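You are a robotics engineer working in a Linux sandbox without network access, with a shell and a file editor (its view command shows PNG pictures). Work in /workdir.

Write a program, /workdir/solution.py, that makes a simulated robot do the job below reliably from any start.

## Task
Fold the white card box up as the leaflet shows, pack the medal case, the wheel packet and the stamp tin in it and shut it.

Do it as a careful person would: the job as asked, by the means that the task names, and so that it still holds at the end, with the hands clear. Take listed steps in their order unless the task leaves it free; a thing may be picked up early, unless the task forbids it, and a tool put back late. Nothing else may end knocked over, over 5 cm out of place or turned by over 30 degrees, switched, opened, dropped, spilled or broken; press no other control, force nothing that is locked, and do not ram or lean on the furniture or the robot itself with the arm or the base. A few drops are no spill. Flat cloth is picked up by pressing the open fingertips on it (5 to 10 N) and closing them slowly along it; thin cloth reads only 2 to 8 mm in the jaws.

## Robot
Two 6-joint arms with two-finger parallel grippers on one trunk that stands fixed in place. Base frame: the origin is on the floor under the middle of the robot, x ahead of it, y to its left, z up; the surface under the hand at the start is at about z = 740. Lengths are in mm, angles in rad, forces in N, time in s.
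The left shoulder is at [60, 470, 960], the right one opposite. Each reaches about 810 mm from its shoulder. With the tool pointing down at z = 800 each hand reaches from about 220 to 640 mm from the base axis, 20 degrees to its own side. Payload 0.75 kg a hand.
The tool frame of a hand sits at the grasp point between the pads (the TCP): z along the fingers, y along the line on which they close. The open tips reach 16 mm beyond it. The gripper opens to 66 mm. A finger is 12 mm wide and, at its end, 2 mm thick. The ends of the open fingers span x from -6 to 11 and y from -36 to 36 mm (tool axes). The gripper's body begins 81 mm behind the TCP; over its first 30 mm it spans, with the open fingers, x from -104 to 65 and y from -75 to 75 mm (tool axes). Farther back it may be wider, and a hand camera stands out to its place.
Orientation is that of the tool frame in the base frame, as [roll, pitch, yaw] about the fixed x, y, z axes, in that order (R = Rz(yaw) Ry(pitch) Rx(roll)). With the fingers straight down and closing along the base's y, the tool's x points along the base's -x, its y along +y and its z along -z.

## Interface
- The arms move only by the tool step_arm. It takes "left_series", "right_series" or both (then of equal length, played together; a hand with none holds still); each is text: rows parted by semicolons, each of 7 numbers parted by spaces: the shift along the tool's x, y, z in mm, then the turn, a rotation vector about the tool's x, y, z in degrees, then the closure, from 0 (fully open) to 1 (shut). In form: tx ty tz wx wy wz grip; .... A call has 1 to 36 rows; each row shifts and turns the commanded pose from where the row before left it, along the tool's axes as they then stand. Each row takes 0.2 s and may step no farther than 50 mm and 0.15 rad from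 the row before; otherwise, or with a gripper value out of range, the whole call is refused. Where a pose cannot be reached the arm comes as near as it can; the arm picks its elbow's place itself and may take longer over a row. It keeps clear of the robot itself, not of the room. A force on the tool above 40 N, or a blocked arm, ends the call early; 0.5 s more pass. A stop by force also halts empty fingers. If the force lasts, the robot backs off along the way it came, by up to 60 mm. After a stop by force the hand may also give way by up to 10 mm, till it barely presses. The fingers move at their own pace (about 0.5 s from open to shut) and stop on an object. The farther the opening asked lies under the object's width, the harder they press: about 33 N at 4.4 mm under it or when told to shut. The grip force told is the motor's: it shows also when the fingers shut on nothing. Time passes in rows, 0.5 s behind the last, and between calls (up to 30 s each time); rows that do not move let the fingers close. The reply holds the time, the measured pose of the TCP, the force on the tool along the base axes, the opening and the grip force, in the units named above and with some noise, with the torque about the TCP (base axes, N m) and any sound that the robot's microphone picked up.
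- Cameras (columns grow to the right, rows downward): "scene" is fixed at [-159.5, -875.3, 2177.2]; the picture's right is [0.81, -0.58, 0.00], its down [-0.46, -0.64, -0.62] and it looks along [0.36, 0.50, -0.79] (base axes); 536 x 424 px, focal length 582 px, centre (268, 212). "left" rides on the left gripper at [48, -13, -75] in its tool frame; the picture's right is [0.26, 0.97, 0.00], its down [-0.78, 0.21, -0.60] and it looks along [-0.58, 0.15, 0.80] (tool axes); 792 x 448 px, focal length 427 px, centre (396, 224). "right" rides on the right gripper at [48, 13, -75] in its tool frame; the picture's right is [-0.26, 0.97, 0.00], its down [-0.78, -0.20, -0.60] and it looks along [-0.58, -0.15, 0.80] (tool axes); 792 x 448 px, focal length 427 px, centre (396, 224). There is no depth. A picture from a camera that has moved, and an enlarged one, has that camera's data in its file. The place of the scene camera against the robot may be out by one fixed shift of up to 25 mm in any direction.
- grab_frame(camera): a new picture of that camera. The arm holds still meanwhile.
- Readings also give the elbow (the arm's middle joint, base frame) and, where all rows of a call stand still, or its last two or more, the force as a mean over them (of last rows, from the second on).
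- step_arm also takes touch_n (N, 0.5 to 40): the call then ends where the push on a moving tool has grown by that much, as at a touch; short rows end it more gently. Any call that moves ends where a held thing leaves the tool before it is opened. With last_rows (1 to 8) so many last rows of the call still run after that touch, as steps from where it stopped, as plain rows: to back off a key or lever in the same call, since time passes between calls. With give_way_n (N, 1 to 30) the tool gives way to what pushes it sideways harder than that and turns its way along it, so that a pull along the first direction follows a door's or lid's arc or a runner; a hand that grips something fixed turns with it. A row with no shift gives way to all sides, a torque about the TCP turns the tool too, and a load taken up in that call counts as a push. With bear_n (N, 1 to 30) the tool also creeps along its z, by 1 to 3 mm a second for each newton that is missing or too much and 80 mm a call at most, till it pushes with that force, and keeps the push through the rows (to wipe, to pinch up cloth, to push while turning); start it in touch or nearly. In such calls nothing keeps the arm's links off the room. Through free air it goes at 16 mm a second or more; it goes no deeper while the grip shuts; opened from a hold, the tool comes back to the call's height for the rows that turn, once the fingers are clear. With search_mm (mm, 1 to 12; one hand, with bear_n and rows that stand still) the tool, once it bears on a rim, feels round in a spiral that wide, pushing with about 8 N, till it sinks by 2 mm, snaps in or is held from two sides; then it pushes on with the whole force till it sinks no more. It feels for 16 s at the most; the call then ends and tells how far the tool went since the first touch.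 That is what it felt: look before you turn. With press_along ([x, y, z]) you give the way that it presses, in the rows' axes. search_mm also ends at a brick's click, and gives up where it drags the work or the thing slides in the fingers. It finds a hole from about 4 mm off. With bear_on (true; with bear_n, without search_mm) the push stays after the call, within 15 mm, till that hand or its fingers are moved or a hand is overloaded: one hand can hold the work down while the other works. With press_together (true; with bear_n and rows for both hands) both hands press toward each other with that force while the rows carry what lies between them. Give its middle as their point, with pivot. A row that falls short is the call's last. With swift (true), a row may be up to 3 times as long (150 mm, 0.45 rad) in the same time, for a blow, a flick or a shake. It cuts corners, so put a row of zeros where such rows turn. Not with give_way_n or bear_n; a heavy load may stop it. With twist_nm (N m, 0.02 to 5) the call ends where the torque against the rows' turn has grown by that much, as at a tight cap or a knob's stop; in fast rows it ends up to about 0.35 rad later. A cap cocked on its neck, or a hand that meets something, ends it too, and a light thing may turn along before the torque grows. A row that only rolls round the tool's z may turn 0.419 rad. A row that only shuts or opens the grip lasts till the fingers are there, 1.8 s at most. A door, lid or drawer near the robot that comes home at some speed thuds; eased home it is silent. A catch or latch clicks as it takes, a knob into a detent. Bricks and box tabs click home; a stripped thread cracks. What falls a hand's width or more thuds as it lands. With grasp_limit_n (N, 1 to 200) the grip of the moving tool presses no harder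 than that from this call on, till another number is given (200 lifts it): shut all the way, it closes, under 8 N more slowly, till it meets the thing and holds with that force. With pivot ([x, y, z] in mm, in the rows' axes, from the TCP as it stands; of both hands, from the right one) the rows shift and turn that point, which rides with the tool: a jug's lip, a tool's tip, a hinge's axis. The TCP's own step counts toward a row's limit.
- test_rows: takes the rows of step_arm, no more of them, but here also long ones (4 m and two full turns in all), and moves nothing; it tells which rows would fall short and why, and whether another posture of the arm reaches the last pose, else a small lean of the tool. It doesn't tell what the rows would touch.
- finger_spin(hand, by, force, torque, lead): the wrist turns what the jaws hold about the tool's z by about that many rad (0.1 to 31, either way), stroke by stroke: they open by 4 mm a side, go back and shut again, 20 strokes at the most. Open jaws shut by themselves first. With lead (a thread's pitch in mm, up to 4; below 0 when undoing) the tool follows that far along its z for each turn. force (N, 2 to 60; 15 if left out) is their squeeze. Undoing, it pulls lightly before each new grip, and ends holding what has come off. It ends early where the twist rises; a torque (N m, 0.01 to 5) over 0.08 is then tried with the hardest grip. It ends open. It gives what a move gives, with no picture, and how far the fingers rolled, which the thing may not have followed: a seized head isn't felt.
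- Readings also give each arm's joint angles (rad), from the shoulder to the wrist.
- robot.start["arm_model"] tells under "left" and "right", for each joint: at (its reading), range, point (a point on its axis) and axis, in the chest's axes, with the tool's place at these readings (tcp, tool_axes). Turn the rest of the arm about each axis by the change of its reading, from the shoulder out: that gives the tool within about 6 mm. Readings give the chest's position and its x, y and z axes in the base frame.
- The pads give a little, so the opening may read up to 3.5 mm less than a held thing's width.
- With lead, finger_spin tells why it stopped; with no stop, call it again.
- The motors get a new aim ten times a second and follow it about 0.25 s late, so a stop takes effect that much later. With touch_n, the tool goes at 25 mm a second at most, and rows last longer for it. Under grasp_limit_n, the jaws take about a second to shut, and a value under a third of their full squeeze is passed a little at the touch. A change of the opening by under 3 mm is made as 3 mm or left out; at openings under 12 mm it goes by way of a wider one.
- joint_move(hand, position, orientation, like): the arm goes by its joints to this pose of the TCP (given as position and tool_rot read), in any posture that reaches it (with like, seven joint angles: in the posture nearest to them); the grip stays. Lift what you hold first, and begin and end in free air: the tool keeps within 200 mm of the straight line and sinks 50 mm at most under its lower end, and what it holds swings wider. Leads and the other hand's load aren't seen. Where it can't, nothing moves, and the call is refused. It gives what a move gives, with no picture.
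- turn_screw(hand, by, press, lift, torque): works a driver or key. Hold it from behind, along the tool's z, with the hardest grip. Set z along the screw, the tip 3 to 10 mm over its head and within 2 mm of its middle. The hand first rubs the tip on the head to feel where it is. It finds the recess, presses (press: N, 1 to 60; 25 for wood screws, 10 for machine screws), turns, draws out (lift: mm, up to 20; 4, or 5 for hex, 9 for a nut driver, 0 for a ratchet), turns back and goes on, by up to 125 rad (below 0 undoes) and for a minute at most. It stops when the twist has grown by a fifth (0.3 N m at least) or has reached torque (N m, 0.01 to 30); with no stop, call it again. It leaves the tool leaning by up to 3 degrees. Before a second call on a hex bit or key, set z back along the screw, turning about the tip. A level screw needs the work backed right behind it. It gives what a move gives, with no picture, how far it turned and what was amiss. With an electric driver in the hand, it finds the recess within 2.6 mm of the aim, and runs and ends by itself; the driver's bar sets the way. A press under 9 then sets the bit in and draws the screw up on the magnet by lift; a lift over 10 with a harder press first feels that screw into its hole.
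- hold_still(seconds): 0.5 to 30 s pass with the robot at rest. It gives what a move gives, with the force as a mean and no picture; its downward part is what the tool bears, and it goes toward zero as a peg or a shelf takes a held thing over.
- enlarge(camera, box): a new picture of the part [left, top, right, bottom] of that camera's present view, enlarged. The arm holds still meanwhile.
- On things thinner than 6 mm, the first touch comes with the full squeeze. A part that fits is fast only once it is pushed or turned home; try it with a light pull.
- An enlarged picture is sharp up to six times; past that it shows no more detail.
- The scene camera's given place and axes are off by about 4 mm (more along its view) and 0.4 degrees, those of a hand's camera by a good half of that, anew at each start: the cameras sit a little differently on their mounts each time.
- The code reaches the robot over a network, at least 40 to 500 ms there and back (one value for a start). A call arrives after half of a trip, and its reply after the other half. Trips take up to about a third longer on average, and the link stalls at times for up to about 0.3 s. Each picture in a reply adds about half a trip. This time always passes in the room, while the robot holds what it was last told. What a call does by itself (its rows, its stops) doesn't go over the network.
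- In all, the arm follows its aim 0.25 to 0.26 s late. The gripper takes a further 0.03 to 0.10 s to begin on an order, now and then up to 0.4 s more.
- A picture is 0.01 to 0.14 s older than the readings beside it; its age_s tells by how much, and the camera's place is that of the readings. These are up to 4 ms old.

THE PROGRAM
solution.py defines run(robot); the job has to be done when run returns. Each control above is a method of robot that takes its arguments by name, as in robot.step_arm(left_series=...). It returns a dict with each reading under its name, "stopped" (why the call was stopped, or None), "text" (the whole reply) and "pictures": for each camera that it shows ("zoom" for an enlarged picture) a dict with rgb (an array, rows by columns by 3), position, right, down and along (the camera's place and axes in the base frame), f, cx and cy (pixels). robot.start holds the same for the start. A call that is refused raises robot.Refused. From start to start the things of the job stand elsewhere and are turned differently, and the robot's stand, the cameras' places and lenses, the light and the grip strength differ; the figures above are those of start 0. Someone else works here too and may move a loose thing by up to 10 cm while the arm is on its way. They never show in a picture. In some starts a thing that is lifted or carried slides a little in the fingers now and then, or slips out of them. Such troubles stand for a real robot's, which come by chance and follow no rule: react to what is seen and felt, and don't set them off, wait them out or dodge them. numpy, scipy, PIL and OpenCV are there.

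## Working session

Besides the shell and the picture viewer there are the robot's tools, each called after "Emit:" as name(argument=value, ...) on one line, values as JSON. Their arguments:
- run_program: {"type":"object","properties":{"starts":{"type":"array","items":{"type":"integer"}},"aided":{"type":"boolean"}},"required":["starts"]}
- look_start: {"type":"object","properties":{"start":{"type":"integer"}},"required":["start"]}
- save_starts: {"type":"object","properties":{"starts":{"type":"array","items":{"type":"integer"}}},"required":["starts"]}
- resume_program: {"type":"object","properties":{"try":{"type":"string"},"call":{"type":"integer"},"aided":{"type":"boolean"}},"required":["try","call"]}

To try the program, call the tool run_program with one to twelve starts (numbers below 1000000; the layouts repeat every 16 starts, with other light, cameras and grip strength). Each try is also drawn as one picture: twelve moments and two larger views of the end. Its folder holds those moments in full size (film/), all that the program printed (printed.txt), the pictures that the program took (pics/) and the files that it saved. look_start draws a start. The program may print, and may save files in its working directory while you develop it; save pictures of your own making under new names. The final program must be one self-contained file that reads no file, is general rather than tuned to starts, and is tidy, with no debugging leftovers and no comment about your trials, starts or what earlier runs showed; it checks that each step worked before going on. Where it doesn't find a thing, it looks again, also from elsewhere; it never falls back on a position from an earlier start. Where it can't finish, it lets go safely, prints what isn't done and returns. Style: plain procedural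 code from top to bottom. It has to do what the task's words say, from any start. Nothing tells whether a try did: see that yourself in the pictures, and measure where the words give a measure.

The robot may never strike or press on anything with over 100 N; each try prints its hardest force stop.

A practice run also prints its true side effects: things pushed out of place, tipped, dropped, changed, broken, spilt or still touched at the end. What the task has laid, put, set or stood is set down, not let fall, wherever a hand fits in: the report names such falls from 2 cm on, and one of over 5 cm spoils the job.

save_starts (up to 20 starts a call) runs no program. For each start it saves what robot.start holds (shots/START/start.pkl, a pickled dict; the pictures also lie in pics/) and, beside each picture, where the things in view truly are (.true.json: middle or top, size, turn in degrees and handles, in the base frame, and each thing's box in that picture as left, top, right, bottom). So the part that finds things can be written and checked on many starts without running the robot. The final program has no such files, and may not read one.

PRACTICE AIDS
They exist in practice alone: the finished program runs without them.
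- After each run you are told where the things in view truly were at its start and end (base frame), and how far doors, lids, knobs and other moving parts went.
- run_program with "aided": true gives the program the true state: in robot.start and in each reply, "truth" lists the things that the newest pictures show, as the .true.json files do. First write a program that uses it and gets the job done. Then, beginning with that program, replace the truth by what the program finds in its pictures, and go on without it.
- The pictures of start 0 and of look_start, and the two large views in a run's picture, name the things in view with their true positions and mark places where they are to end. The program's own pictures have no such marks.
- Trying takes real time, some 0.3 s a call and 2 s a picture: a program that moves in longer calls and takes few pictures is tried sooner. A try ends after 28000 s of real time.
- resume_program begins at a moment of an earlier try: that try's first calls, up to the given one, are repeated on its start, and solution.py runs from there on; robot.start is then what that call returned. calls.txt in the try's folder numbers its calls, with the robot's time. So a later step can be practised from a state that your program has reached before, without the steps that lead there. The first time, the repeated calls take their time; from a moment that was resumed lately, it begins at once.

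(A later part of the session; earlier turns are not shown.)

```bash
cd /workdir && cat src/a_base.py && cat tool/dbg.py && cat tool/br.sh
```

```text
import re

import cv2
import numpy as np
from scipy.optimize import least_squares
from scipy.spatial.distance import cdist
from scipy.spatial.transform import Rotation

# ---------------------------------------------------------------- geometry and kinematics

HANDS = ('left', 'right')
SIDE = {'left': 1, 'right': -1}
TABLE = 740.0
TIP = 16.0                                  # the finger tips reach this far beyond the TCP
UPPER, FORE, WRIST = np.hypot(60, 300), 300.0, 200.0
LIMITS = np.array([[-3.0, 3.0], [-1.75, 1.18], [0.3, 3.05], [-2.95, 2.95], [-1.75, 2.1], [-2.9, 2.9]])
X, Y, UP = np.eye(3)
GOODS = {'medal case': np.array([54.0, 54, 20]), 'wheel packet': np.array([95.0, 40, 20]),
         'stamp tin': np.array([75.0, 46, 18])}

state = {}                                  # everything that is known about the robot and the room


class Trouble(Exception):
    """Something that went wrong in a step, which may be tried again."""


class Failure(Exception):
    """A step that could not be done."""


def vec(*values):
    return np.array(values, float)


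def unit(v):
    return np.asarray(v, float) / np.linalg.norm(v)


def rot_x(a):
    c, s = np.cos(a), np.sin(a)
    return np.array([[1, 0, 0], [0, c, -s], [0, s, c]])


def rot_y(a):
    c, s = np.cos(a), np.sin(a)
    return np.array([[c, 0, s], [0, 1, 0], [-s, 0, c]])


def rot_z(a):
    c, s = np.cos(a), np.sin(a)
    return np.array([[c, -s, 0], [s, c, 0], [0, 0, 1]])


def rot(v):
    return cv2.Rodrigues(np.asarray(v, float))[0]


def rot_vector(R):
    return Rotation.from_matrix(R).as_rotvec()


def wrap(a):
    return (a + np.pi) % (2 * np.pi) - np.pi


def axes(z, y):
    """Tool axes with the fingers along z, closing as nearly along y as they can."""
    z = unit(z)
    y = unit(y - z * np.dot(y, z))
    return np.column_stack([np.cross(y, z), y, z])


def shoulder(hand):
    return vec(60, 470 * SIDE[hand], 960)


def forward(hand, q):
    """TCP and tool axes for six joint angles."""
    s = SIDE[hand]
    R = rot_z(-s * q[0]) @ rot_y(q[1])
    p = shoulder(hand) + R @ vec(60, 0, 300)
    R = R @ rot_y(q[2] - np.pi / 2)
    p = p + FORE * R[:, 0]
    R = R @ rot_x(-s * q[3]) @ rot_y(q[4]) @ rot_x(-s * q[5])
    return p + WRIST * R[:, 0], R @ rot_y(np.pi / 2)


def inverse(hand, p, R, like=None, strict=True):
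    """Joint angles for a pose of the TCP, or None where it is out of reach."""
    s = SIDE[hand]
    w = p - WRIST * R[:, 2] - shoulder(hand)
    d = np.linalg.norm(w)
    if strict and not 150 < d < UPPER + FORE:
        return None
    turn, lean = np.arctan2(w[1], w[0]), np.arctan2(np.hypot(w[0], w[1]), w[2])
    upper = lean - np.arccos(np.clip((UPPER ** 2 + d * d - FORE ** 2) / (2 * UPPER * d), -1, 1))
    fore = lean + np.arccos(np.clip((FORE ** 2 + d * d - UPPER ** 2) / (2 * FORE * d), -1, 1))
    upper -= np.arctan2(60, 300)
    M = (rot_z(turn) @ rot_y(fore - np.pi / 2)).T @ R @ rot_y(-np.pi / 2)
    both = [vec(-s * turn, upper, fore - upper, -s * np.arctan2(k * M[1, 0], -k * M[2, 0]),
                k * np.arccos(np.clip(M[0, 0], -1, 1)), -s * np.arctan2(k * M[0, 1], k * M[0, 2])) for k in (1, -1)]
    q = both[0] if like is None else min(both, key=lambda q: np.abs(q - like)[3:5].sum())
    return q if not strict or np.all((q > LIMITS[:, 0]) & (q < LIMITS[:, 1])) else None


import pickle, base64, time, zlib, sys
np.set_printoptions(precision=1, suppress=True, linewidth=200)
SHORT={'left side':'side-','right side':'side+','left front ear':'front ear-','right front ear':'front ear+','left back ear':'back ear-','right back ear':'back ear+','front wall':'front','wall top':'top','inner wall':'inner','back wall':'back','lid':'lid','left lid wing':'wing-','right lid wing':'wing+','lid flap':'flap'}
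AB={n:''.join(w[0] for w in n.rstrip('+-').split())+n[len(n.rstrip('+-')):] for n in NAMES+['tilt']}; AB.update(flap='fl',tilt='T')
DBG=dict(truth={},n=0,depth=0,skip=0,looks=0,t0=time.time(),shown={},stop=99,cheat=False,verbose=())
import builtins
def log(*a):
    with open('log.txt','a') as f: builtins.print(re.sub(r'(?<=\S) +',' ',' '.join(map(str,a))).replace('[ ','['),file=f)
def print(*a,end='\n'):
    log(*a)
    with open('brief.txt','a') as f: builtins.print(*a,end=end,file=f)
    if DBG.get('echo'): builtins.print(*a,end=end)
class Proxy:
    def __init__(s,r): s.r=r; s.start=r.start; s.Refused=r.Refused
    def __getattr__(s,k):
        def f(**o):
            r=getattr(s.r,k)(**o)
            if k not in('grab_frame','enlarge'): DBG['truth']={}
            else: DBG['raw']=next(iter(r['pictures'].values()))['rgb']
            for t in r.get('truth',[]): DBG['truth'][SHORT.get(t['name'][15:],t['name'])]=t
            for l in r.get('text','').split('\n'):
                if any(w in l for w in('short by','body','heard')): print('   !t=%.0f'%r['clock'],l[:110])
            if r.get('stopped'): print('   !stop t=%.0f'%r['clock'],r['stopped'][:110])
            return r
        return f
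def true_state():
    T=DBG['truth']; f={n:t['now'] for n,t in T.items() if 'now' in t}
    pts=[(n,vec(*t['centre'])) for n,t in T.items() if n in('white card box','front','top','inner','back','lid','flap')]
    if 'white card box' not in T: return None,f
    DBG['last']=T
    b=T['white card box']; yaw=np.radians(b['yaw']); c=vec(*b['centre'])
    f['tilt']=np.degrees(np.arcsin(np.clip((c[2]-741.4)/129.7,0,1))) if c[2]>745 else 0.0
    P=np.array([p for _,p in pts]); L=(P-c)@rot_z(yaw)
    if np.ptp(L[:,1])>150: k=np.polyfit(L[:,1],L[:,0],1); yaw-=k[0]; c=c+k[1]*rot_z(yaw)@X
    B=rot_z(yaw)@rot_x(-np.radians(f['tilt']))
    for sg,k in SIGNS.items():
        for e,m in(('front ear',-1),('back ear',1)):
            if 'side'+sg not in f and e+sg in T: a=m*k*vec(*T[e+sg]['axis'])@B; f['side'+sg]=np.degrees(np.arctan2(a[2],k*a[0]))
    if 'back' not in f and 'lid' in T and not f['tilt']: a=(vec(*T['lid']['pivot'])-c)@B; f['back']=np.degrees(np.arctan2(a[2],a[1]-81.7))
    c=c-rot_z(yaw)@Y*129.7*(1-np.cos(np.radians(f['tilt'])))
    return vec(c[0],c[1],yaw),f
def to_mine(b):
    t0,m0=state['frame']; d=wrap(m0[2]-t0[2])
    return np.append(m0[:2]+(rot_z(d)@np.append((b-t0)[:2],0))[:2],wrap(b[2]+d))
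def ff(*names): T=DBG['truth']; return '/'.join('%.0f'%T[n]['now'] if n in T else '?' for n in names)
def err(h): return np.round((tips(pose_now(h))-tips(pose_aimed(h)))@box_frame(state['box'])[0]).astype(int)
_take_view=take_view
def take_view(*a):
    v=_take_view(*a); v['raw']=DBG.get('raw'); return v
def slim(v): return {**{k:x for k,x in v.items() if k in('name','lens','place','axes','joints')},'png':cv2.imencode('.png',v['raw'])[1]}
_fit_box=globals().get('fit_box')
def fit_box(views):
    prior=(state['box'].copy(),dict(state['folds'])); b,f=true_state(); b=None if b is None else to_mine(b); DBG['looks']+=1
    if views[0]['raw'] is not None and views[0]['raw'].shape[0]>50:
        pickle.dump(dict(views=[slim(v) for v in views],prior=prior,box=b,folds=f,**{k:state.get(k) for k in('errors','goods','leaflet','holder','aim','opening','way','locked')}),open('look_%04d.pkl'%state['reply']['clock'],'wb'))
    s=''
    if DBG['cheat']:
        state['folds'].update(f)
        if b is not None: state['box']=b
        s=' unseen '+' '.join(AB[n] for n in NAMES[1:] if n not in f) if 0<len(f)<15 else ''
    else:
        t=time.time(); _fit_box(views)
        bad=['%s:%.0f'%(AB[n],f[n]) for n in f if abs(f[n]-state['folds'][n])>4 and n not in('top','inner')]
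        if 'top' in f and 'inner' in f and abs(f['top']+f['inner']-state['folds']['top']-state['folds']['inner'])>6: bad.append('t+i:%.0f'%(f['top']+f['inner']))
        if b is not None and (np.abs((b-state['box'])[:2]).max()>2.5 or abs(wrap(b[2]-state['box'][2]))>.015): bad.append('box %s'%np.round((state['box']-b)*[1,1,57]))
        s=' TRUE '+' '.join(bad) if bad else ''
    now={**{AB[n]:v for n,v in state['folds'].items()},'x':state['box'][0],'y':state['box'][1],'yaw':np.degrees(state['box'][2])}
    ch={k:v for k,v in now.items() if abs(v-DBG['shown'].get(k,0))>2.5}; DBG['shown'].update(ch)
    print('  >',' '.join('%s=%.0f'%kv for kv in ch.items())+s)
def save(tag):
    d={k:v for k,v in state.items() if k not in('robot','reply','views')}; d['clock']=state['reply']['clock']; d['n']=DBG['n']
    pickle.dump(d,open('state_%s.pkl'%tag,'wb'))
class Halt(BaseException): pass
def stepwise(fn):
    def g(*a,**k):
        if DBG['depth']==0:
            DBG['n']+=1
            if DBG['n']<DBG['skip']: return
            save(DBG['n'])
            if DBG['n']>=DBG['stop']: raise Halt
            if fn.__name__!='insist' or not a[2](): print('#%d %s t=%.0f '%(DBG['n'],a[0] if isinstance(a[0],str) else fn.__name__,state['reply']['clock']),end='')
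        DBG['depth']+=1
        try: return fn(*a,**k)
        finally: DBG['depth']-=1
    return g
insist,clear_way,shift_box=stepwise(insist),stepwise(clear_way),stepwise(shift_box)
_arrange=arrange
def arrange(plan):
    costs=[]
    def p():
        r=plan(); costs.append(r[0])
        if sys._getframe(1).f_code.co_name=='arrange': real.append(r[0])
        return r
    real=[]
    t=time.time()
    try: r=_arrange(p)
    finally: print(' [c%.0f%s]'%(real[-1],' from %.0f, %d plans %.0fs'%(costs[0],len(costs),time.time()-t) if len(costs)>1 else ''),end='')
    return r
_play=play
def play(paths,**o):
    try: _play(paths,**o)
    finally:
        if 'frame' in state:
            b,f=true_state(); old=DBG.setdefault('logged',{}); R,o_=box_frame(state['box'])
            if b is not None: d=to_mine(b)-state['box']; d[2]=wrap(d[2]); d=np.append((np.append(d[:2],0)@R)[:2],57*d[2]); f.update(dx=d[0],dy=d[1],dyaw=d[2])
            ch={k:v for k,v in f.items() if abs(v-old.get(k,0))>1.5}; old.update(ch)
            log('    %.0f'%state['reply']['clock'],*['%s%s e%s %.1f'%(h[0],np.round((tips(pose_aimed(h))-o_)@R).astype(int),err(h),jaws(h))+(lambda F:' F%.0f'%F if F>22 else '')(np.linalg.norm(state['reply'][h+'_ft_force'])) for h in paths],'|',*['%s=%.0f'%(AB.get(k,k),v) for k,v in ch.items()])
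_seek_good=seek_good
def seek_good(name,*a,**k):
    _seek_good(name,*a,**k); t=DBG['truth'].get(name)
    if t and 'frame' in state:
        m=to_mine(vec(*t['centre'][:2],np.radians(t['yaw']))); g=state['goods'][name]; d=np.append(g[:2]-m[:2],57*wrap((g[3]-m[2])*symmetry(name))/symmetry(name))
        if np.abs(d).max()>3: print('  (%s off %s)'%(name,np.round(d)),end='')
_find_table=find_table
def find_table(views):
    if views[0].get('raw') is not None: pickle.dump(dict(views=[slim(v) for v in views],**{k:state[k] for k in('errors','box','goods','leaflet')}),open('survey.pkl','wb'))
    return _find_table(views)
_calibrate=calibrate
def calibrate(*a):
    v=_calibrate(*a); print('calibrated with %d views'%len(v))
    if 'truth' in state['robot'].start:
        state['robot'].grab_frame(camera='scene'); state['frame']=(true_state()[0],state['box'].copy())
    return v
_begin,_survey,_run=begin,survey,run
def begin(robot):
    if 'STATE' not in globals(): return _begin(robot)
    state.update(pickle.loads(zlib.decompress(base64.b64decode(STATE)))); state.setdefault('locked',state['n']>13); state['robot']=robot; state['reply']=robot.start; DBG['skip']=DBG.get('jump',state['n'])
    if 'left_position' not in robot.start: wait(.5)
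    DBG['shown']={AB[n]:v for n,v in state['folds'].items()}
def survey():
    if 'STATE' not in globals(): _survey()
def run(robot):
    try: _run(Proxy(robot))
    except Halt: print('halt')
    except Exception:
        import traceback; print(''.join(traceback.format_exc().splitlines(True)[-7:]))
    print('end t=%.0f real %.0f'%(state['reply']['clock'],time.time()-DBG['t0']))
#!/bin/bash
# br.sh RUN starts...
r=$1; shift
for s in "$@"; do echo "=== $s"; cat /workdir/runs/${r}_start$s/brief.txt | grep -vE '^ +(~|File|try:|raise)' | sed -E 's/ unseen.*//; s/\(the readings.*//; s/the force on the tool passed its limit at/F/; s/; the commanded pose.*//; s/stopped in //; s/, [0-9]+ plans [0-9]+s//' | tr -d '\n' | sed -E 's/#/\n#/g; s/ +/ /g' | cut -c1-${W:-420}; echo; done
```

```bash
cd /workdir/tool && ./mk.py final && cd .. && python3 - <<'E'
import ast,re,collections
s=open('solution.py').read(); t=ast.parse(s)
names=collections.Counter(n.id for n in ast.walk(t) if isinstance(n,ast.Name) and isinstance(n.ctx,ast.Load))
for n in t.body:
    if isinstance(n,(ast.FunctionDef,ast.ClassDef)) and not names[n.name]: print('unused',n.name)
    if isinstance(n,ast.Assign):
        for x in ast.walk(n.targets[0]):
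            if isinstance(x,ast.Name) and not names[x.id]: print('unused',x.id)
for f in ast.walk(t):
    if isinstance(f,ast.FunctionDef):
        loads={n.id for n in ast.walk(f) if isinstance(n,ast.Name) and isinstance(n.ctx,ast.Load)}
        for a in f.args.args:
            if a.arg not in loads: print('arg',f.name,a.arg)
        for n in ast.walk(f):
            if isinstance(n,ast.Name) and isinstance(n.ctx,ast.Store) and n.id not in loads and n.id!='_': print('var',f.name,n.id)
# default args never given
calls=collections.defaultdict(list)
for c in ast.walk(t):
    if isinstance(c,ast.Call) and isinstance(c.func,ast.Name): calls[c.func.id].append(c)
for f in t.body:
    if isinstance(f,ast.FunctionDef) and f.args.defaults:
        k=len(f.args.args)-len(f.args.defaults)
        for i,a in enumerate(f.args.args[k:],k):
            if not any(len(c.args)>i or any(isinstance(x,ast.Starred) for x in c.args) or any(w.arg in(a.arg,None) for w in c.keywords) for c in calls[f.name]): print('default only',f.name,a.arg)
print(max(len(l) for l in s.split('\n')))
print([l for l in s.split('\n') if re.search(r'open\(|pickle|truth',l)])
E
grep -n "SPREAD" src/*.py
```

```text
unused run
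arg raise_side attempt
arg crease_front attempt
arg tuck_front attempt
arg shut_lid attempt
arg steps _
arg make_ready attempt
default only choose bound
default only plan_pinch headings
128
[]
src/c_vision.py:157:ERROR_SPREAD = np.r_[2.5, 2.5, 2.5, np.radians([0.2, 0.2, 0.2, 1.0, 0.3, 0.4, 1.5, 1.5, 4.0, 0.1, 0.1, 0.3])]
src/c_vision.py:158:SCENE_SPREAD = np.r_[15, 15, 15, np.radians([0.5, 0.5, 0.5])]
src/c_vision.py:163:    scale = np.r_[50, 50, 0.2, SCENE_SPREAD, ERROR_SPREAD, ERROR_SPREAD]
```

```bash
cd /workdir && sed -n 1,40p src/c_vision.py && sed -n 150,181p src/c_vision.py && grep -n "bound\|headings" src/*.py && sed -n '/^def choose/,/^def /p' src/*.py && sed -n '/^def plan_pinch/,/^def /p' src/*.py
```

```text
# ---------------------------------------------------------------- cameras


def project(camera, points):
    place, R, f, cx, cy = camera
    d = (points - place) @ R
    depth = np.maximum(d[..., 2], 1.0)
    return np.stack([cx - 0.5 + f * d[..., 0] / depth, cy - 0.5 + f * d[..., 1] / depth], -1)


def sample(image, uv):
    return cv2.remap(image, uv[..., 0].astype('f4'), uv[..., 1].astype('f4'), cv2.INTER_LINEAR)


def read_pose(hand):
    reply = state['reply']
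    return (vec(*reply[hand + '_position']), Rotation.from_euler('xyz', reply[hand + '_tool_rot']).as_matrix())


def read_joints(hand):
    coarse = np.delete(state['reply'][hand + '_joint angles'], 2)
    return inverse(hand, *read_pose(hand), like=coarse, strict=False)


def take_view(name, window=None):
    """A new picture, with what is needed to work out where it was taken from."""
    robot = state['robot']
    if window is None:
        picture = robot.grab_frame(camera=name)['pictures'][name]
    else:
        picture = robot.enlarge(camera=name, box=window)['pictures']['zoom']
    rgb = cv2.GaussianBlur(picture['rgb'].astype('f4'), (0, 0), 0.8)
    R = Rotation.from_matrix(np.column_stack([picture['right'], picture['down'], picture['along']])).as_matrix()
    view = {'name': name, 'rgb': rgb, 'lens': (picture['f'], picture['cx'], picture['cy']),
            'place': vec(*picture['position']), 'axes': R}
    if name in HANDS:
        p, T = read_pose(name)
        view.update(joints=read_joints(name), place=T.T @ (view['place'] - p), axes=T.T @ R)
    if len(good) < max(60, 0.85 * found.sum()):
        return None
    tie = {key: view[key] for key in view if key not in ('rgb', 'clear')}
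    tie.update(points=local[good], uv=uv[good], normals=n[good])
    return tie


ERROR_SPREAD = np.r_[2.5, 2.5, 2.5, np.radians([0.2, 0.2, 0.2, 1.0, 0.3, 0.4, 1.5, 1.5, 4.0, 0.1, 0.1, 0.3])]
SCENE_SPREAD = np.r_[15, 15, 15, np.radians([0.5, 0.5, 0.5])]


def adjust(ties):
    """Solve for the blank's place and the errors of all cameras and joints; False if the ties disagree."""
    scale = np.r_[50, 50, 0.2, SCENE_SPREAD, ERROR_SPREAD, ERROR_SPREAD]

    def unpack(x):
        x = x * scale
        return state['box'] + x[:3], {'scene': x[3:9], 'left': x[9:24], 'right': x[24:]}

    def misfits(x):
        box, errors = unpack(x)
        R, origin = box_frame(box)
        return [((project(view_camera(t, errors[t['name']]), t['points'] @ R.T + origin) - t['uv'])
                 * t['normals']).sum(1) for t in ties]

    x = np.r_[0, 0, 0, state['errors']['scene'], state['errors']['left'], state['errors']['right']] / scale
    fit = least_squares(lambda x: np.concatenate([m * np.sqrt(40 / len(m)) for m in misfits(x)] + [x]), x,
                        loss='soft_l1')
    agree = max(np.sqrt(np.mean(m ** 2)) for m in misfits(fit.x)) < 2.0 and np.abs(fit.x).max() < 6
    if agree:
        state['box'], state['errors'] = unpack(fit.x)
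    return agree
src/e_plan.py:111:def judge(hand, steps, other=None, bound=np.inf):
src/e_plan.py:118:        if q is None or strain(q) >= bound or (len(joints) > 1 and np.abs(q - joints[-1]).max() > 2.0):
src/e_plan.py:125:        if cost >= bound:
src/e_plan.py:130:def choose(hand, options, steps_of, other=None, bound=HARD):
src/e_plan.py:134:        if price >= bound:
src/e_plan.py:136:        cost, swept = judge(hand, steps_of(option), other, bound - price)
src/e_plan.py:138:            best, bound = (price + cost, option, swept), price + cost
src/h_skills.py:25:def plan_pair(hand, options, steps_of, spots, headings=range(0, 360, 30)):
src/h_skills.py:34:             for k, spot in enumerate(spots) for tilt in (10, 25, 40) for heading in headings for roll in (1, -1)
src/h_skills.py:90:def plan_pinch(hand, name, choices, course, opening, spots=(), headings=range(0, 360, 30)):
src/h_skills.py:100:    return plan_pair(hand, options, steps, spots, headings)
src/h_skills.py:426:def better_place(plan, bound):
src/h_skills.py:427:    """A place for the box at which a plan costs less than bound, or None."""
src/h_skills.py:430:        if bound < EASY - 6 + 0.1 * k:
src/h_skills.py:435:        if cost < bound and (not can_carry() or plan_carry(place)):
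src/h_skills.py:436:            goal, bound = place, cost
def choose(hand, options, steps_of, other=None, bound=HARD):
    """The best of the options (price, option): its cost, the option and the balls that it sweeps."""
    best = (np.inf, None, None)
    for price, option in sorted(options, key=lambda each: each[0]):
        if price >= bound:
            break
        cost, swept = judge(hand, steps_of(option), other, bound - price)
        if cost < np.inf:
            best, bound = (price + cost, option, swept), price + cost
    return best


def cheapest(plans):
def plan_pinch(hand, name, choices, course, opening, spots=(), headings=range(0, 360, 30)):
    """Plan to pinch a panel by one of the choices (price, spot, heading) and lead it through a course of folds."""
    shaped = [(folds, [card_shape(folds, NAMES)]) for folds in stages(course, 45)]

    def steps(grip):
        return [(pose, shaped[0][1]) for pose in (lined_up(grip, course[0], opening),
                                                  backed(pinch_pose(grip, course[0]), 0, opening))] \
            + [(pinch_pose(grip, folds), shapes) for folds, shapes in shaped]

    options = [(price, (name, spot, heading, roll)) for price, spot, heading in choices for roll in (1, -1)]
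    return plan_pair(hand, options, steps, spots, headings)


def check_pinch(hand, name):
```

```bash
cd /workdir && sed -n 40,75p src/c_vision.py && python3 - <<'E'
import re
def sub(f,a,b):
    s=open(f).read(); assert s.count(a)==1,(f,a,s.count(a)); open(f,'w').write(s.replace(a,b))
sub('src/e_plan.py','def choose(hand, options, steps_of, other=None, bound=HARD):','def choose(hand, options, steps_of, other=None):')
sub('src/e_plan.py','    best = (np.inf, None, None)\n    for price, option','    best, bound = (np.inf, None, None), HARD\n    for price, option')
sub('src/h_skills.py','opening, spots=(), headings=range(0, 360, 30)):','opening, spots=()):')
sub('src/h_skills.py','return plan_pair(hand, options, steps, spots, headings)','return plan_pair(hand, options, steps, spots)')
E
```

```text
        view.update(joints=read_joints(name), place=T.T @ (view['place'] - p), axes=T.T @ R)
    bright = cv2.morphologyEx(rgb.max(2), cv2.MORPH_CLOSE, np.ones((9, 9)))
    view['clear'] = cv2.erode((bright > 0.42 * np.percentile(bright, 85)).astype('f4'), np.ones((3, 3)))
    return view


def weight_loads(q):
    """About the torques (N m) that the arm's weight puts on the shoulder, the elbow and the wrist."""
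    wrist = 0.6 * np.sin(q[1] + q[2] + q[4] * np.cos(q[3]))
    elbow = 3.3 * np.sin(q[1] + q[2]) + wrist
    return 5.5 * np.sin(q[1] + 0.2) + elbow, elbow, wrist


def joint_error(q, errors):
    """What to add to the joint readings: a fixed offset each, and a sag that grows with the load."""
    top, elbow, wrist = weight_loads(q)
    return errors[6:12] + vec(0, errors[12] * (top - 7), errors[13] * (elbow - 3), 0, errors[14] * wrist, 0)


def view_camera(view, errors=None):
    """The camera of a view, corrected by the errors of its mount and of the arm's joint readings."""
    errors = state['errors'][view['name']] if errors is None else errors
    place, R = view['place'] + errors[:3], rot(errors[3:6]) @ view['axes']
    if view['name'] in HANDS:
        p, T = forward(view['name'], view['joints'] + joint_error(view['joints'], errors))
        place, R = p + T @ place, T @ R
    return (place, R) + view['lens']


def whiteness(view):
    """+1 on white card, -1 on the wooden table, 0 where the robot hides both."""
    rgb, clear = view['rgb'], view['clear']
    ratio = (rgb[..., 2] + 5) / (rgb[..., 0] + 5)
    seen = ratio[(clear > 0) & (ratio < 1.25)]
    limit = np.clip(np.mean(np.percentile(seen, [8, 92])), 0.55, 0.75) if seen.size else 0.65
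    return np.clip((ratio - limit) * 8, -1, 1).astype('f4') * clear
```

```bash
cd /workdir && python3 - <<'E'
def sub(f,a,b):
    s=open(f).read(); assert s.count(a)==1,(f,a,s.count(a)); open(f,'w').write(s.replace(a,b))
sub('src/c_vision.py','ERROR_SPREAD = np.r_[',"# How large the errors tend to be: a camera's shift and turn and, for an arm, its six joint offsets and three sags.\nERROR_SPREAD = np.r_[")
E
cd tool && ./dr.sh 0 5 2>&1 | tail -5; ./mk.py final && cd .. && python3 -c "import py_compile;py_compile.compile('solution.py',doraise=True)" && cp solution.py solution_089.py && rm -rf src_089 && cp -r src src_089 && tail -3 solution.py
```

```text
=== layout 0#1**#2 [c3] x=442 y=-83 yaw=19#3 x=410 y=-50 yaw=0#4 [c6]#5 [c7]#6 yaw=12 [c6 from 20]#7 [c7]#8 x=385 y=20 yaw=-12 [c8 from 18]#9 [c12]#13 y=-85 yaw=0 [c6 from inf]#14 [c7]#15 [c5]#16 x=410 y=-15 [c5 from 14]#17 [c1]#18 [c3]#19 [c3]#20 x=385 y=55 yaw=-12 [c13 from inf]#21 x=410 y=-15 yaw=0 [c7 from 19]#22* #23* #24* #25 end real 29calls 432 pics 70
=== layout 5#1**#2* x=460 y=-155 yaw=34 [c5 from inf]#3 x=410 y=-50 yaw=0#4 [c6]#5 [c7]#6 yaw=12 [c6 from 20]#7 [c7]#8 x=385 y=20 yaw=-12 [c8 from 18]#9 [c12]#13 y=-85 yaw=0 [c6 from inf]#14 [c7]#15 [c5]#16 x=410 y=-15 [c5 from 14]#17 [c1]#18 [c3]#19 [c3]#20 x=385 y=55 yaw=-12 [c13 from inf]#21 x=410 y=-15 yaw=0 [c7 from 19]#22* #23* #24* #25 end real 29calls 456 pics 75
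        park(*HANDS)
    except (Trouble, robot.Refused) as reason:
        print('The hands are not parked: %s.' % reason)
```

Emit:
run_program(starts=[96,97,98,99,100,101,102,103,104,105,106,107], aided=false)

```text
start 96: the program ran to its end; ended at 2288 s after 650 calls; force stops 0; side effects: none; picture: runs/089_start96/film.png
truly, at the start (base frame, mm): white card box middle [442.0, -85.0, 741.0], turned 19.0 degrees; medal case middle [433.0, -365.0, 750.0], turned 126.0 degrees; white card box inside top [442.0, -83.0, 743.0], turned 19.0 degrees; wheel packet middle [363.0, 377.0, 750.0], turned -149.0 degrees; stamp tin middle [539.0, -335.0, 749.0], turned -153.0 degrees; white card box back wall middle [408.0, 16.0, 741.0], turned to -0.0 degrees (shut 90.0, open 0.0); white card box lid middle [376.0, 111.0, 741.0], turned to 0.0 degrees (shut 90.0, open 0.0); white card box left lid wing middle [280.0, 82.0, 741.0], turned to 0.0 degrees (shut 90.0, open 0.0); white card box left back ear middle [304.0, -20.0, 741.0], turned to 0.0 degrees (shut 90.0, open 0.0); white card box inner wall middle [493.0, -236.0, 741.0], turned to 0.0 degrees (shut 90.0, open 0.0); white card box wall top middle [485.0, -211.0, 741.0], turned to -0.0 degrees (shut 90.0, open 0.0); white card box lid flap middle [346.0, 202.0, 741.0], turned to 0.0 degrees (shut 90.0, open 0.0); white card box right lid wing middle [471.0, 146.0, 741.0], turned to 0.0 degrees (shut 90.0, open 0.0); white card box right back ear middle [513.0, 50.0, 741.0], turned to 0.0 degrees (shut 90.0, open 0.0); white card box left front ear middle [372.0, -222.0, 741.0], turned to -0.0 degrees (shut 90.0, open 0.0); white card box left side middle [337.0, -120.0, 741.0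], turned to 0.0 degrees (shut 90.0, open 0.0)
truly, at the end (base frame, mm): white card box middle [409.0, -27.0, 741.0], turned 1.0 degrees; medal case middle [451.0, -45.0, 753.0], turned -179.0 degrees; white card box inside top [409.0, -25.0, 743.0], turned 1.0 degrees; stamp tin middle [377.0, -52.0, 752.0], turned -179.0 degrees; white card box wall top middle [410.0, -105.0, 790.0], turned to 82.5 degrees (shut 90.0, open 0.0); white card box left front ear middle [353.0, -106.0, 766.0], turned to 89.6 degrees (shut 90.0, open 0.0); white card box front wall middle [410.0, -108.0, 766.0], turned to 89.5 degrees (shut 90.0, open 0.0); white card box inner wall middle [410.0, -101.0, 767.0], turned to 96.6 degrees (shut 90.0, open 0.0); white card box lid flap middle [410.0, -97.0, 763.0], turned to 84.8 degrees (shut 90.0, open 0.0); white card box right front ear middle [468.0, -104.0, 766.0], turned to 89.6 degrees (shut 90.0, open 0.0)
truly, parts that move: white card box back wall turns from 90 (shut) to 0 (open) degrees: -0 at the start, -4.5 to 90.7 on the way, 87.5 at the end; white card box lid turns from 90 (shut) to 0 (open) degrees: 0 at the start, 0 to 94.9 on the way, 94.9 at the end; white card box left lid wing turns from 90 (shut) to 0 (open) degrees: 0 at the start, -0.1 to 156.8 on the way, 93.4 at the end; white card box left back ear turns from 90 (shut) to 0 (open) degrees: 0 at the start, -5 to 159.3 on the way, 89.5 at the end; white card box inner wall turns from 90 (shut) to 0 (open) degrees: 0 at the start, -1.8 to 109.4 on the way, 96.6 at the end; white card box wall top turns from 90 (shut) to 0 (open) degrees: -0 at the start, -2.3 to 114.3 on the way, 82.5 at the end; white card box lid flap turns from 90 (shut) to 0 (open) degrees: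 0 at the start, 0 to 113.1 on the way, 84.8 at the end; white card box right lid wing turns from 90 (shut) to 0 (open) degrees: 0 at the start, 0 to 156.8 on the way, 93.4 at the end

start 97: the program ran to its end; ended at 2256 s after 663 calls; force stops 0; side effects: none; picture: runs/089_start97/film.png
truly, at the start (base frame, mm): white card box middle [512.0, 189.0, 741.0], turned 9.0 degrees; medal case middle [432.0, -158.0, 750.0], turned -52.0 degrees; white card box inside top [512.0, 191.0, 743.0], turned 9.0 degrees; wheel packet middle [333.0, 485.0, 750.0], turned 73.0 degrees; stamp tin middle [598.0, -265.0, 749.0], turned -85.0 degrees; white card box left back ear middle [387.0, 276.0, 741.0], turned to 0.0 degrees (shut 90.0, open 0.0); white card box left side middle [403.0, 172.0, 741.0], turned to 0.0 degrees (shut 90.0, open 0.0); white card box back wall middle [496.0, 294.0, 741.0], turned to -0.0 degrees (shut 90.0, open 0.0); white card box left lid wing middle [381.0, 381.0, 741.0], turned to 0.0 degrees (shut 90.0, open 0.0); white card box lid middle [480.0, 393.0, 741.0], turned to 0.0 degrees (shut 90.0, open 0.0); white card box left front ear middle [420.0, 66.0, 741.0], turned to -0.0 degrees (shut 90.0, open 0.0); white card box front wall middle [529.0, 85.0, 741.0], turned to -0.0 degrees (shut 90.0, open 0.0); white card box right back ear middle [605.0, 310.0, 741.0], turned to 0.0 degrees (shut 90.0, open 0.0); white card box right side middle [622.0, 207.0, 741.0], turned to 0.0 degrees (shut 90.0, open 0.0); white card box lid flap middle [466.0, 488.0, 741.0], turned to 0.0 degrees (shut 90.0, open 0.0); white card box wall top middle [533.0, 58.0, 741.0], turned to -0.0 degrees (shut 90.0, open 0.0)
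truly, at the end (base frame, mm): white card box middle [378.0, 7.0, 741.0], turned -10.0 degrees; white card box inside top [378.0, 9.0, 743.0], turned -10.0 degrees; wheel packet middle [357.0, 50.0, 753.0], turned -10.0 degrees; white card box wall top middle [364.0, -70.0, 790.0], turned to 82.1 degrees (shut 90.0, open 0.0); white card box back wall middle [392.0, 89.0, 766.0], turned to 87.5 degrees (shut 90.0, open 0.0); white card box front wall middle [364.0, -73.0, 766.0], turned to 89.5 degrees (shut 90.0, open 0.0); white card box right front ear middle [421.0, -80.0, 766.0], turned to 89.6 degrees (shut 90.0, open 0.0); white card box inner wall middle [365.0, -66.0, 767.0], turned to 97.0 degrees (shut 90.0, open 0.0)
truly, parts that move: white card box left back ear turns from 90 (shut) to 0 (open) degrees: 0 at the start, -4.4 to 155.1 on the way, 89.4 at the end; white card box left side turns from 90 (shut) to 0 (open) degrees: 0 at the start, 0 to 92 on the way, 89.7 at the end; white card box back wall turns from 90 (shut) to 0 (open) degrees: -0 at the start, -2.5 to 90.7 on the way, 87.5 at the end; white card box left lid wing turns from 90 (shut) to 0 (open) degrees: 0 at the start, 0 to 159.7 on the way, 94.9 at the end; white card box lid turns from 90 (shut) to 0 (open) degrees: 0 at the start, 0 to 94.9 on the way, 94.9 at the end; white card box left front ear turns from 90 (shut) to 0 (open) degrees: -0 at the start, -2 to 156.6 on the way, 89.6 at the end; white card box front wall turns from 90 (shut) to 0 (open) degrees: -0 at the start, -7.3 to 91.3 on the way, 89.5 at the end; white card box right back ear turns from 90 (shut) to 0 (open) degrees: 0 at the start, -4.7 to 158.1 on the way, 89.5 at the end

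start 98: the program ran to its end; ended at 2167 s after 626 calls; force stops 0; side effects: none; picture: runs/089_start98/film.png
truly, at the start (base frame, mm): white card box middle [414.0, -88.0, 741.0], turned -7.0 degrees; medal case middle [407.0, -317.0, 750.0], turned -31.0 degrees; white card box inside top [414.0, -86.0, 743.0], turned -7.0 degrees; wheel packet middle [445.0, 371.0, 750.0], turned 53.0 degrees; stamp tin middle [566.0, -305.0, 749.0], turned -22.0 degrees; white card box left lid wing middle [342.0, 133.0, 741.0], turned to 0.0 degrees (shut 90.0, open 0.0); white card box left back ear middle [318.0, 31.0, 741.0], turned to 0.0 degrees (shut 90.0, open 0.0); white card box lid middle [441.0, 117.0, 741.0], turned to 0.0 degrees (shut 90.0, open 0.0); white card box back wall middle [428.0, 17.0, 741.0], turned to -0.0 degrees (shut 90.0, open 0.0); white card box lid flap middle [453.0, 212.0, 741.0], turned to 0.0 degrees (shut 90.0, open 0.0); white card box left side middle [304.0, -73.0, 741.0], turned to 0.0 degrees (shut 90.0, open 0.0); white card box inner wall middle [393.0, -247.0, 741.0], turned to 0.0 degrees (shut 90.0, open 0.0); white card box wall top middle [397.0, -220.0, 741.0], turned to -0.0 degrees (shut 90.0, open 0.0); white card box front wall middle [401.0, -193.0, 741.0], turned to -0.0 degrees (shut 90.0, open 0.0); white card box left front ear middle [291.0, -180.0, 741.0], turned to -0.0 degrees (shut 90.0, open 0.0); white card box right lid wing middle [541.0, 107.0, 741.0], turned to 0.0 degrees (shut 90.0, open 0.0)
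truly, at the end (base frame, mm): white card box middle [410.0, -24.0, 741.0], turned 2.0 degrees; medal case middle [450.0, -43.0, 753.0], turned 3.0 degrees; white card box inside top [410.0, -23.0, 743.0], turned 2.0 degrees; wheel packet middle [386.0, 9.0, 753.0], turned 3.0 degrees; stamp tin middle [377.0, -49.0, 752.0], turned 4.0 degrees; white card box wall top middle [413.0, -103.0, 790.0], turned to 84.2 degrees (shut 90.0, open 0.0); white card box left front ear middle [356.0, -105.0, 766.0], turned to 89.6 degrees (shut 90.0, open 0.0); white card box front wall middle [413.0, -106.0, 766.0], turned to 89.4 degrees (shut 90.0, open 0.0); white card box inner wall middle [413.0, -99.0, 767.0], turned to 94.9 degrees (shut 90.0, open 0.0); white card box lid flap middle [413.0, -94.0, 763.0], turned to 84.7 degrees (shut 90.0, open 0.0)
truly, parts that move: white card box left lid wing turns from 90 (shut) to 0 (open) degrees: 0 at the start, 0 to 157.4 on the way, 93.5 at the end; white card box left back ear turns from 90 (shut) to 0 (open) degrees: 0 at the start, -5.6 to 160.9 on the way, 89.5 at the end; white card box lid turns from 90 (shut) to 0 (open) degrees: 0 at the start, 0 to 94.9 on the way, 94.9 at the end; white card box back wall turns from 90 (shut) to 0 (open) degrees: -0 at the start, -2.7 to 90.7 on the way, 87.5 at the end; white card box lid flap turns from 90 (shut) to 0 (open) degrees: 0 at the start, -2.4 to 115.1 on the way, 84.7 at the end; white card box left side turns from 90 (shut) to 0 (open) degrees: 0 at the start, 0 to 92 on the way, 89.6 at the end; white card box inner wall turns from 90 (shut) to 0 (open) degrees: 0 at the start, -1.7 to 113.4 on the way, 94.9 at the end; white card box wall top turns from 90 (shut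) to 0 (open) degrees: -0 at the start, -2.1 to 115 on the way, 84.2 at the end

start 99: the program ran to its end; ended at 2424 s after 741 calls; force stops 0; side effects: none; picture: runs/089_start99/film.png
truly, at the start (base frame, mm): white card box middle [440.0, -101.0, 741.0], turned -5.0 degrees; medal case middle [295.0, -312.0, 750.0], turned 61.0 degrees; white card box inside top [440.0, -99.0, 743.0], turned -5.0 degrees; wheel packet middle [620.0, 256.0, 750.0], turned -31.0 degrees; stamp tin middle [438.0, -396.0, 749.0], turned 29.0 degrees; white card box inner wall middle [427.0, -260.0, 741.0], turned to 0.0 degrees (shut 90.0, open 0.0); white card box left back ear middle [338.0, 13.0, 741.0], turned to 0.0 degrees (shut 90.0, open 0.0); white card box wall top middle [429.0, -234.0, 741.0], turned to -0.0 degrees (shut 90.0, open 0.0); white card box left lid wing middle [357.0, 116.0, 741.0], turned to 0.0 degrees (shut 90.0, open 0.0); white card box front wall middle [431.0, -206.0, 741.0], turned to -0.0 degrees (shut 90.0, open 0.0); white card box right front ear middle [541.0, -217.0, 741.0], turned to -0.0 degrees (shut 90.0, open 0.0); white card box left side middle [329.0, -92.0, 741.0], turned to 0.0 degrees (shut 90.0, open 0.0); white card box left front ear middle [321.0, -199.0, 741.0], turned to -0.0 degrees (shut 90.0, open 0.0); white card box back wall middle [448.0, 5.0, 741.0], turned to -0.0 degrees (shut 90.0, open 0.0); white card box lid middle [457.0, 105.0, 741.0], turned to 0.0 degrees (shut 90.0, open 0.0); white card box lid flap middle [464.0, 200.0, 741.0], turned to 0.0 degrees (shut 90.0, open 0.0)
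truly, at the end (base frame, mm): white card box middle [418.0, -38.0, 741.0], turned -25.0 degrees; medal case middle [449.0, -74.0, 753.0], turned 65.0 degrees; white card box inside top [419.0, -36.0, 743.0], turned -25.0 degrees; wheel packet middle [414.0, 3.0, 753.0], turned -25.0 degrees; stamp tin middle [383.0, -45.0, 752.0], turned 155.0 degrees; white card box wall top middle [385.0, -109.0, 790.0], turned to 80.6 degrees (shut 90.0, open 0.0); white card box right front ear middle [437.0, -133.0, 766.0], turned to 89.6 degrees (shut 90.0, open 0.0); white card box front wall middle [383.0, -112.0, 766.0], turned to 89.5 degrees (shut 90.0, open 0.0); white card box left lid wing middle [375.0, 62.0, 852.0], turned to 92.7 degrees (shut 90.0, open 0.0); white card box inner wall middle [386.0, -105.0, 767.0], turned to 98.4 degrees (shut 90.0, open 0.0); white card box left front ear middle [332.0, -84.0, 766.0], turned to 89.6 degrees (shut 90.0, open 0.0); white card box lid middle [457.0, 45.0, 854.0], turned to 52.5 degrees (shut 90.0, open 0.0)
truly, parts that move: white card box inner wall turns from 90 (shut) to 0 (open) degrees: 0 at the start, -1.7 to 111.2 on the way, 98.4 at the end; white card box left back ear turns from 90 (shut) to 0 (open) degrees: 0 at the start, -4.8 to 165.8 on the way, 89.2 at the end; white card box wall top turns from 90 (shut) to 0 (open) degrees: -0 at the start, -2.1 to 115 on the way, 80.6 at the end; white card box left lid wing turns from 90 (shut) to 0 (open) degrees: 0 at the start, 0 to 156.2 on the way, 92.7 at the end; white card box front wall turns from 90 (shut) to 0 (open) degrees: -0 at the start, -5.2 to 91.8 on the way, 89.5 at the end; white card box right front ear turns from 90 (shut) to 0 (open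) degrees: -0 at the start, -2.2 to 157.2 on the way, 89.6 at the end; white card box left side turns from 90 (shut) to 0 (open) degrees: 0 at the start, 0 to 92 on the way, 88.7 at the end; white card box left front ear turns from 90 (shut) to 0 (open) degrees: -0 at the start, -2.4 to 160.1 on the way, 89.6 at the end
Stopped: could not shut the lid. Not done: shutting the box.

start 100: the program ran to its end; ended at 2302 s after 678 calls; force stops 0; side effects: none; picture: runs/089_start100/film.png
truly, at the start (base frame, mm): white card box middle [408.0, 31.0, 741.0], turned 29.0 degrees; medal case middle [399.0, -229.0, 750.0], turned -80.0 degrees; white card box inside top [407.0, 32.0, 743.0], turned 29.0 degrees; wheel packet middle [389.0, 464.0, 750.0], turned -15.0 degrees; stamp tin middle [528.0, -261.0, 749.0], turned 75.0 degrees; white card box left front ear middle [363.0, -117.0, 741.0], turned to -0.0 degrees (shut 90.0, open 0.0); white card box back wall middle [357.0, 123.0, 741.0], turned to -0.0 degrees (shut 90.0, open 0.0); white card box left side middle [311.0, -23.0, 741.0], turned to 0.0 degrees (shut 90.0, open 0.0); white card box lid middle [308.0, 211.0, 741.0], turned to -0.0 degrees (shut 90.0, open 0.0); white card box left back ear middle [260.0, 69.0, 741.0], turned to 0.0 degrees (shut 90.0, open 0.0); white card box left lid wing middle [219.0, 165.0, 741.0], turned to 0.0 degrees (shut 90.0, open 0.0); white card box front wall middle [459.0, -62.0, 741.0], turned to -0.0 degrees (shut 90.0, open 0.0); white card box wall top middle [472.0, -86.0, 741.0], turned to -0.0 degrees (shut 90.0, open 0.0); white card box inner wall middle [485.0, -110.0, 741.0], turned to 0.0 degrees (shut 90.0, open 0.0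); white card box right back ear middle [454.0, 176.0, 741.0], turned to 0.0 degrees (shut 90.0, open 0.0); white card box right lid wing middle [395.0, 262.0, 741.0], turned to 0.0 degrees (shut 90.0, open 0.0)
truly, at the end (base frame, mm): white card box middle [405.0, -17.0, 741.0], turned 2.0 degrees; medal case middle [444.0, -37.0, 753.0], turned -89.0 degrees; wheel packet middle [379.0, 18.0, 753.0], turned 2.0 degrees; stamp tin middle [371.0, -41.0, 752.0], turned 2.0 degrees; white card box wall top middle [408.0, -95.0, 790.0], turned to 81.9 degrees (shut 90.0, open 0.0); white card box left front ear middle [350.0, -97.0, 766.0], turned to 89.6 degrees (shut 90.0, open 0.0); white card box front wall middle [408.0, -99.0, 766.0], turned to 89.5 degrees (shut 90.0, open 0.0); white card box inner wall middle [408.0, -92.0, 767.0], turned to 97.3 degrees (shut 90.0, open 0.0); white card box lid flap middle [408.0, -87.0, 763.0], turned to 84.7 degrees (shut 90.0, open 0.0); white card box right front ear middle [465.0, -93.0, 766.0], turned to 89.6 degrees (shut 90.0, open 0.0)
truly, parts that move: white card box left front ear turns from 90 (shut) to 0 (open) degrees: -0 at the start, -1.6 to 158.7 on the way, 89.6 at the end; white card box back wall turns from 90 (shut) to 0 (open) degrees: -0 at the start, -5.7 to 90.6 on the way, 87.5 at the end; white card box left side turns from 90 (shut) to 0 (open) degrees: 0 at the start, 0 to 92 on the way, 89.7 at the end; white card box lid turns from 90 (shut) to 0 (open) degrees: -0 at the start, -0 to 94.9 on the way, 94.9 at the end; white card box left back ear turns from 90 (shut) to 0 (open) degrees: 0 at the start, -5.1 to 159.1 on the way, 89.4 at the end; white card box left lid wing turns from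 90 (shut) to 0 (open) degrees: 0 at the start, 0 to 157.6 on the way, 93.8 at the end; white card box front wall turns from 90 (shut) to 0 (open) degrees: -0 at the start, -5 to 91.3 on the way, 89.5 at the end; white card box wall top turns from 90 (shut) to 0 (open) degrees: -0 at the start, -2.1 to 114.8 on the way, 81.9 at the end

start 101: the program ran to its end; ended at 2195 s after 626 calls; force stops 0; side effects: none; picture: runs/089_start101/film.png
truly, at the start (base frame, mm): white card box middle [413.0, 124.0, 741.0], turned 34.0 degrees; medal case middle [284.0, -183.0, 750.0], turned -1.0 degrees; white card box inside top [412.0, 125.0, 743.0], turned 34.0 degrees; wheel packet middle [446.0, 453.0, 750.0], turned 131.0 degrees; stamp tin middle [378.0, -250.0, 749.0], turned -82.0 degrees; white card box right back ear middle [446.0, 273.0, 741.0], turned to 0.0 degrees (shut 90.0, open 0.0); white card box right lid wing middle [380.0, 354.0, 741.0], turned to 0.0 degrees (shut 90.0, open 0.0); white card box right side middle [505.0, 186.0, 741.0], turned to 0.0 degrees (shut 90.0, open 0.0); white card box back wall middle [354.0, 212.0, 741.0], turned to -0.0 degrees (shut 90.0, open 0.0); white card box lid middle [298.0, 295.0, 741.0], turned to 0.0 degrees (shut 90.0, open 0.0); white card box lid flap middle [244.0, 374.0, 741.0], turned to 0.0 degrees (shut 90.0, open 0.0); leaflet middle [733.0, 183.0, 873.0], turned -80.0 degrees; white card box left front ear middle [382.0, -27.0, 741.0], turned to -0.0 degrees (shut 90.0, open 0.0); white card box right front ear middle [565.0, 97.0, 741.0], turned to -0.0 degrees (shut 90.0, open 0.0); white card box left side middle [322.0, 62.0, 741.0], turned to 0.0 degrees (shut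 90.0, open 0.0); white card box left back ear middle [263.0, 149.0, 741.0], turned to 0.0 degrees (shut 90.0, open 0.0)
truly, at the end (base frame, mm): white card box middle [411.0, -21.0, 741.0], turned 1.0 degrees; white card box inside top [411.0, -20.0, 743.0], turned 1.0 degrees; wheel packet middle [380.0, 17.0, 753.0], turned 0.0 degrees; white card box wall top middle [412.0, -100.0, 790.0], turned to 83.4 degrees (shut 90.0, open 0.0); white card box left front ear middle [355.0, -101.0, 766.0], turned to 89.6 degrees (shut 90.0, open 0.0); white card box front wall middle [412.0, -103.0, 766.0], turned to 89.4 degrees (shut 90.0, open 0.0); white card box inner wall middle [412.0, -96.0, 767.0], turned to 95.7 degrees (shut 90.0, open 0.0); white card box lid flap middle [412.0, -92.0, 763.0], turned to 84.7 degrees (shut 90.0, open 0.0)
truly, parts that move: white card box right back ear turns from 90 (shut) to 0 (open) degrees: 0 at the start, -5.6 to 153.8 on the way, 89.5 at the end; white card box right lid wing turns from 90 (shut) to 0 (open) degrees: 0 at the start, 0 to 150.6 on the way, 89.5 at the end; white card box right side turns from 90 (shut) to 0 (open) degrees: 0 at the start, 0 to 138.3 on the way, 89.6 at the end; white card box back wall turns from 90 (shut) to 0 (open) degrees: -0 at the start, -3.4 to 90.6 on the way, 87.5 at the end; white card box lid turns from 90 (shut) to 0 (open) degrees: 0 at the start, 0 to 94.9 on the way, 94.9 at the end; white card box lid flap turns from 90 (shut) to 0 (open) degrees: 0 at the start, -0.2 to 111.4 on the way, 84.7 at the end; white card box left front ear turns from 90 (shut) to 0 (open) degrees: -0 at the start, -3.3 to 160.6 on the way, 89.6 at the end; white card box right front ear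 turns from 90 (shut) to 0 (open) degrees: -0 at the start, -2.4 to 155.7 on the way, 89.6 at the end

start 102: the program ran to its end; ended at 2039 s after 616 calls; force stops 0; side effects: none; picture: runs/089_start102/film.png
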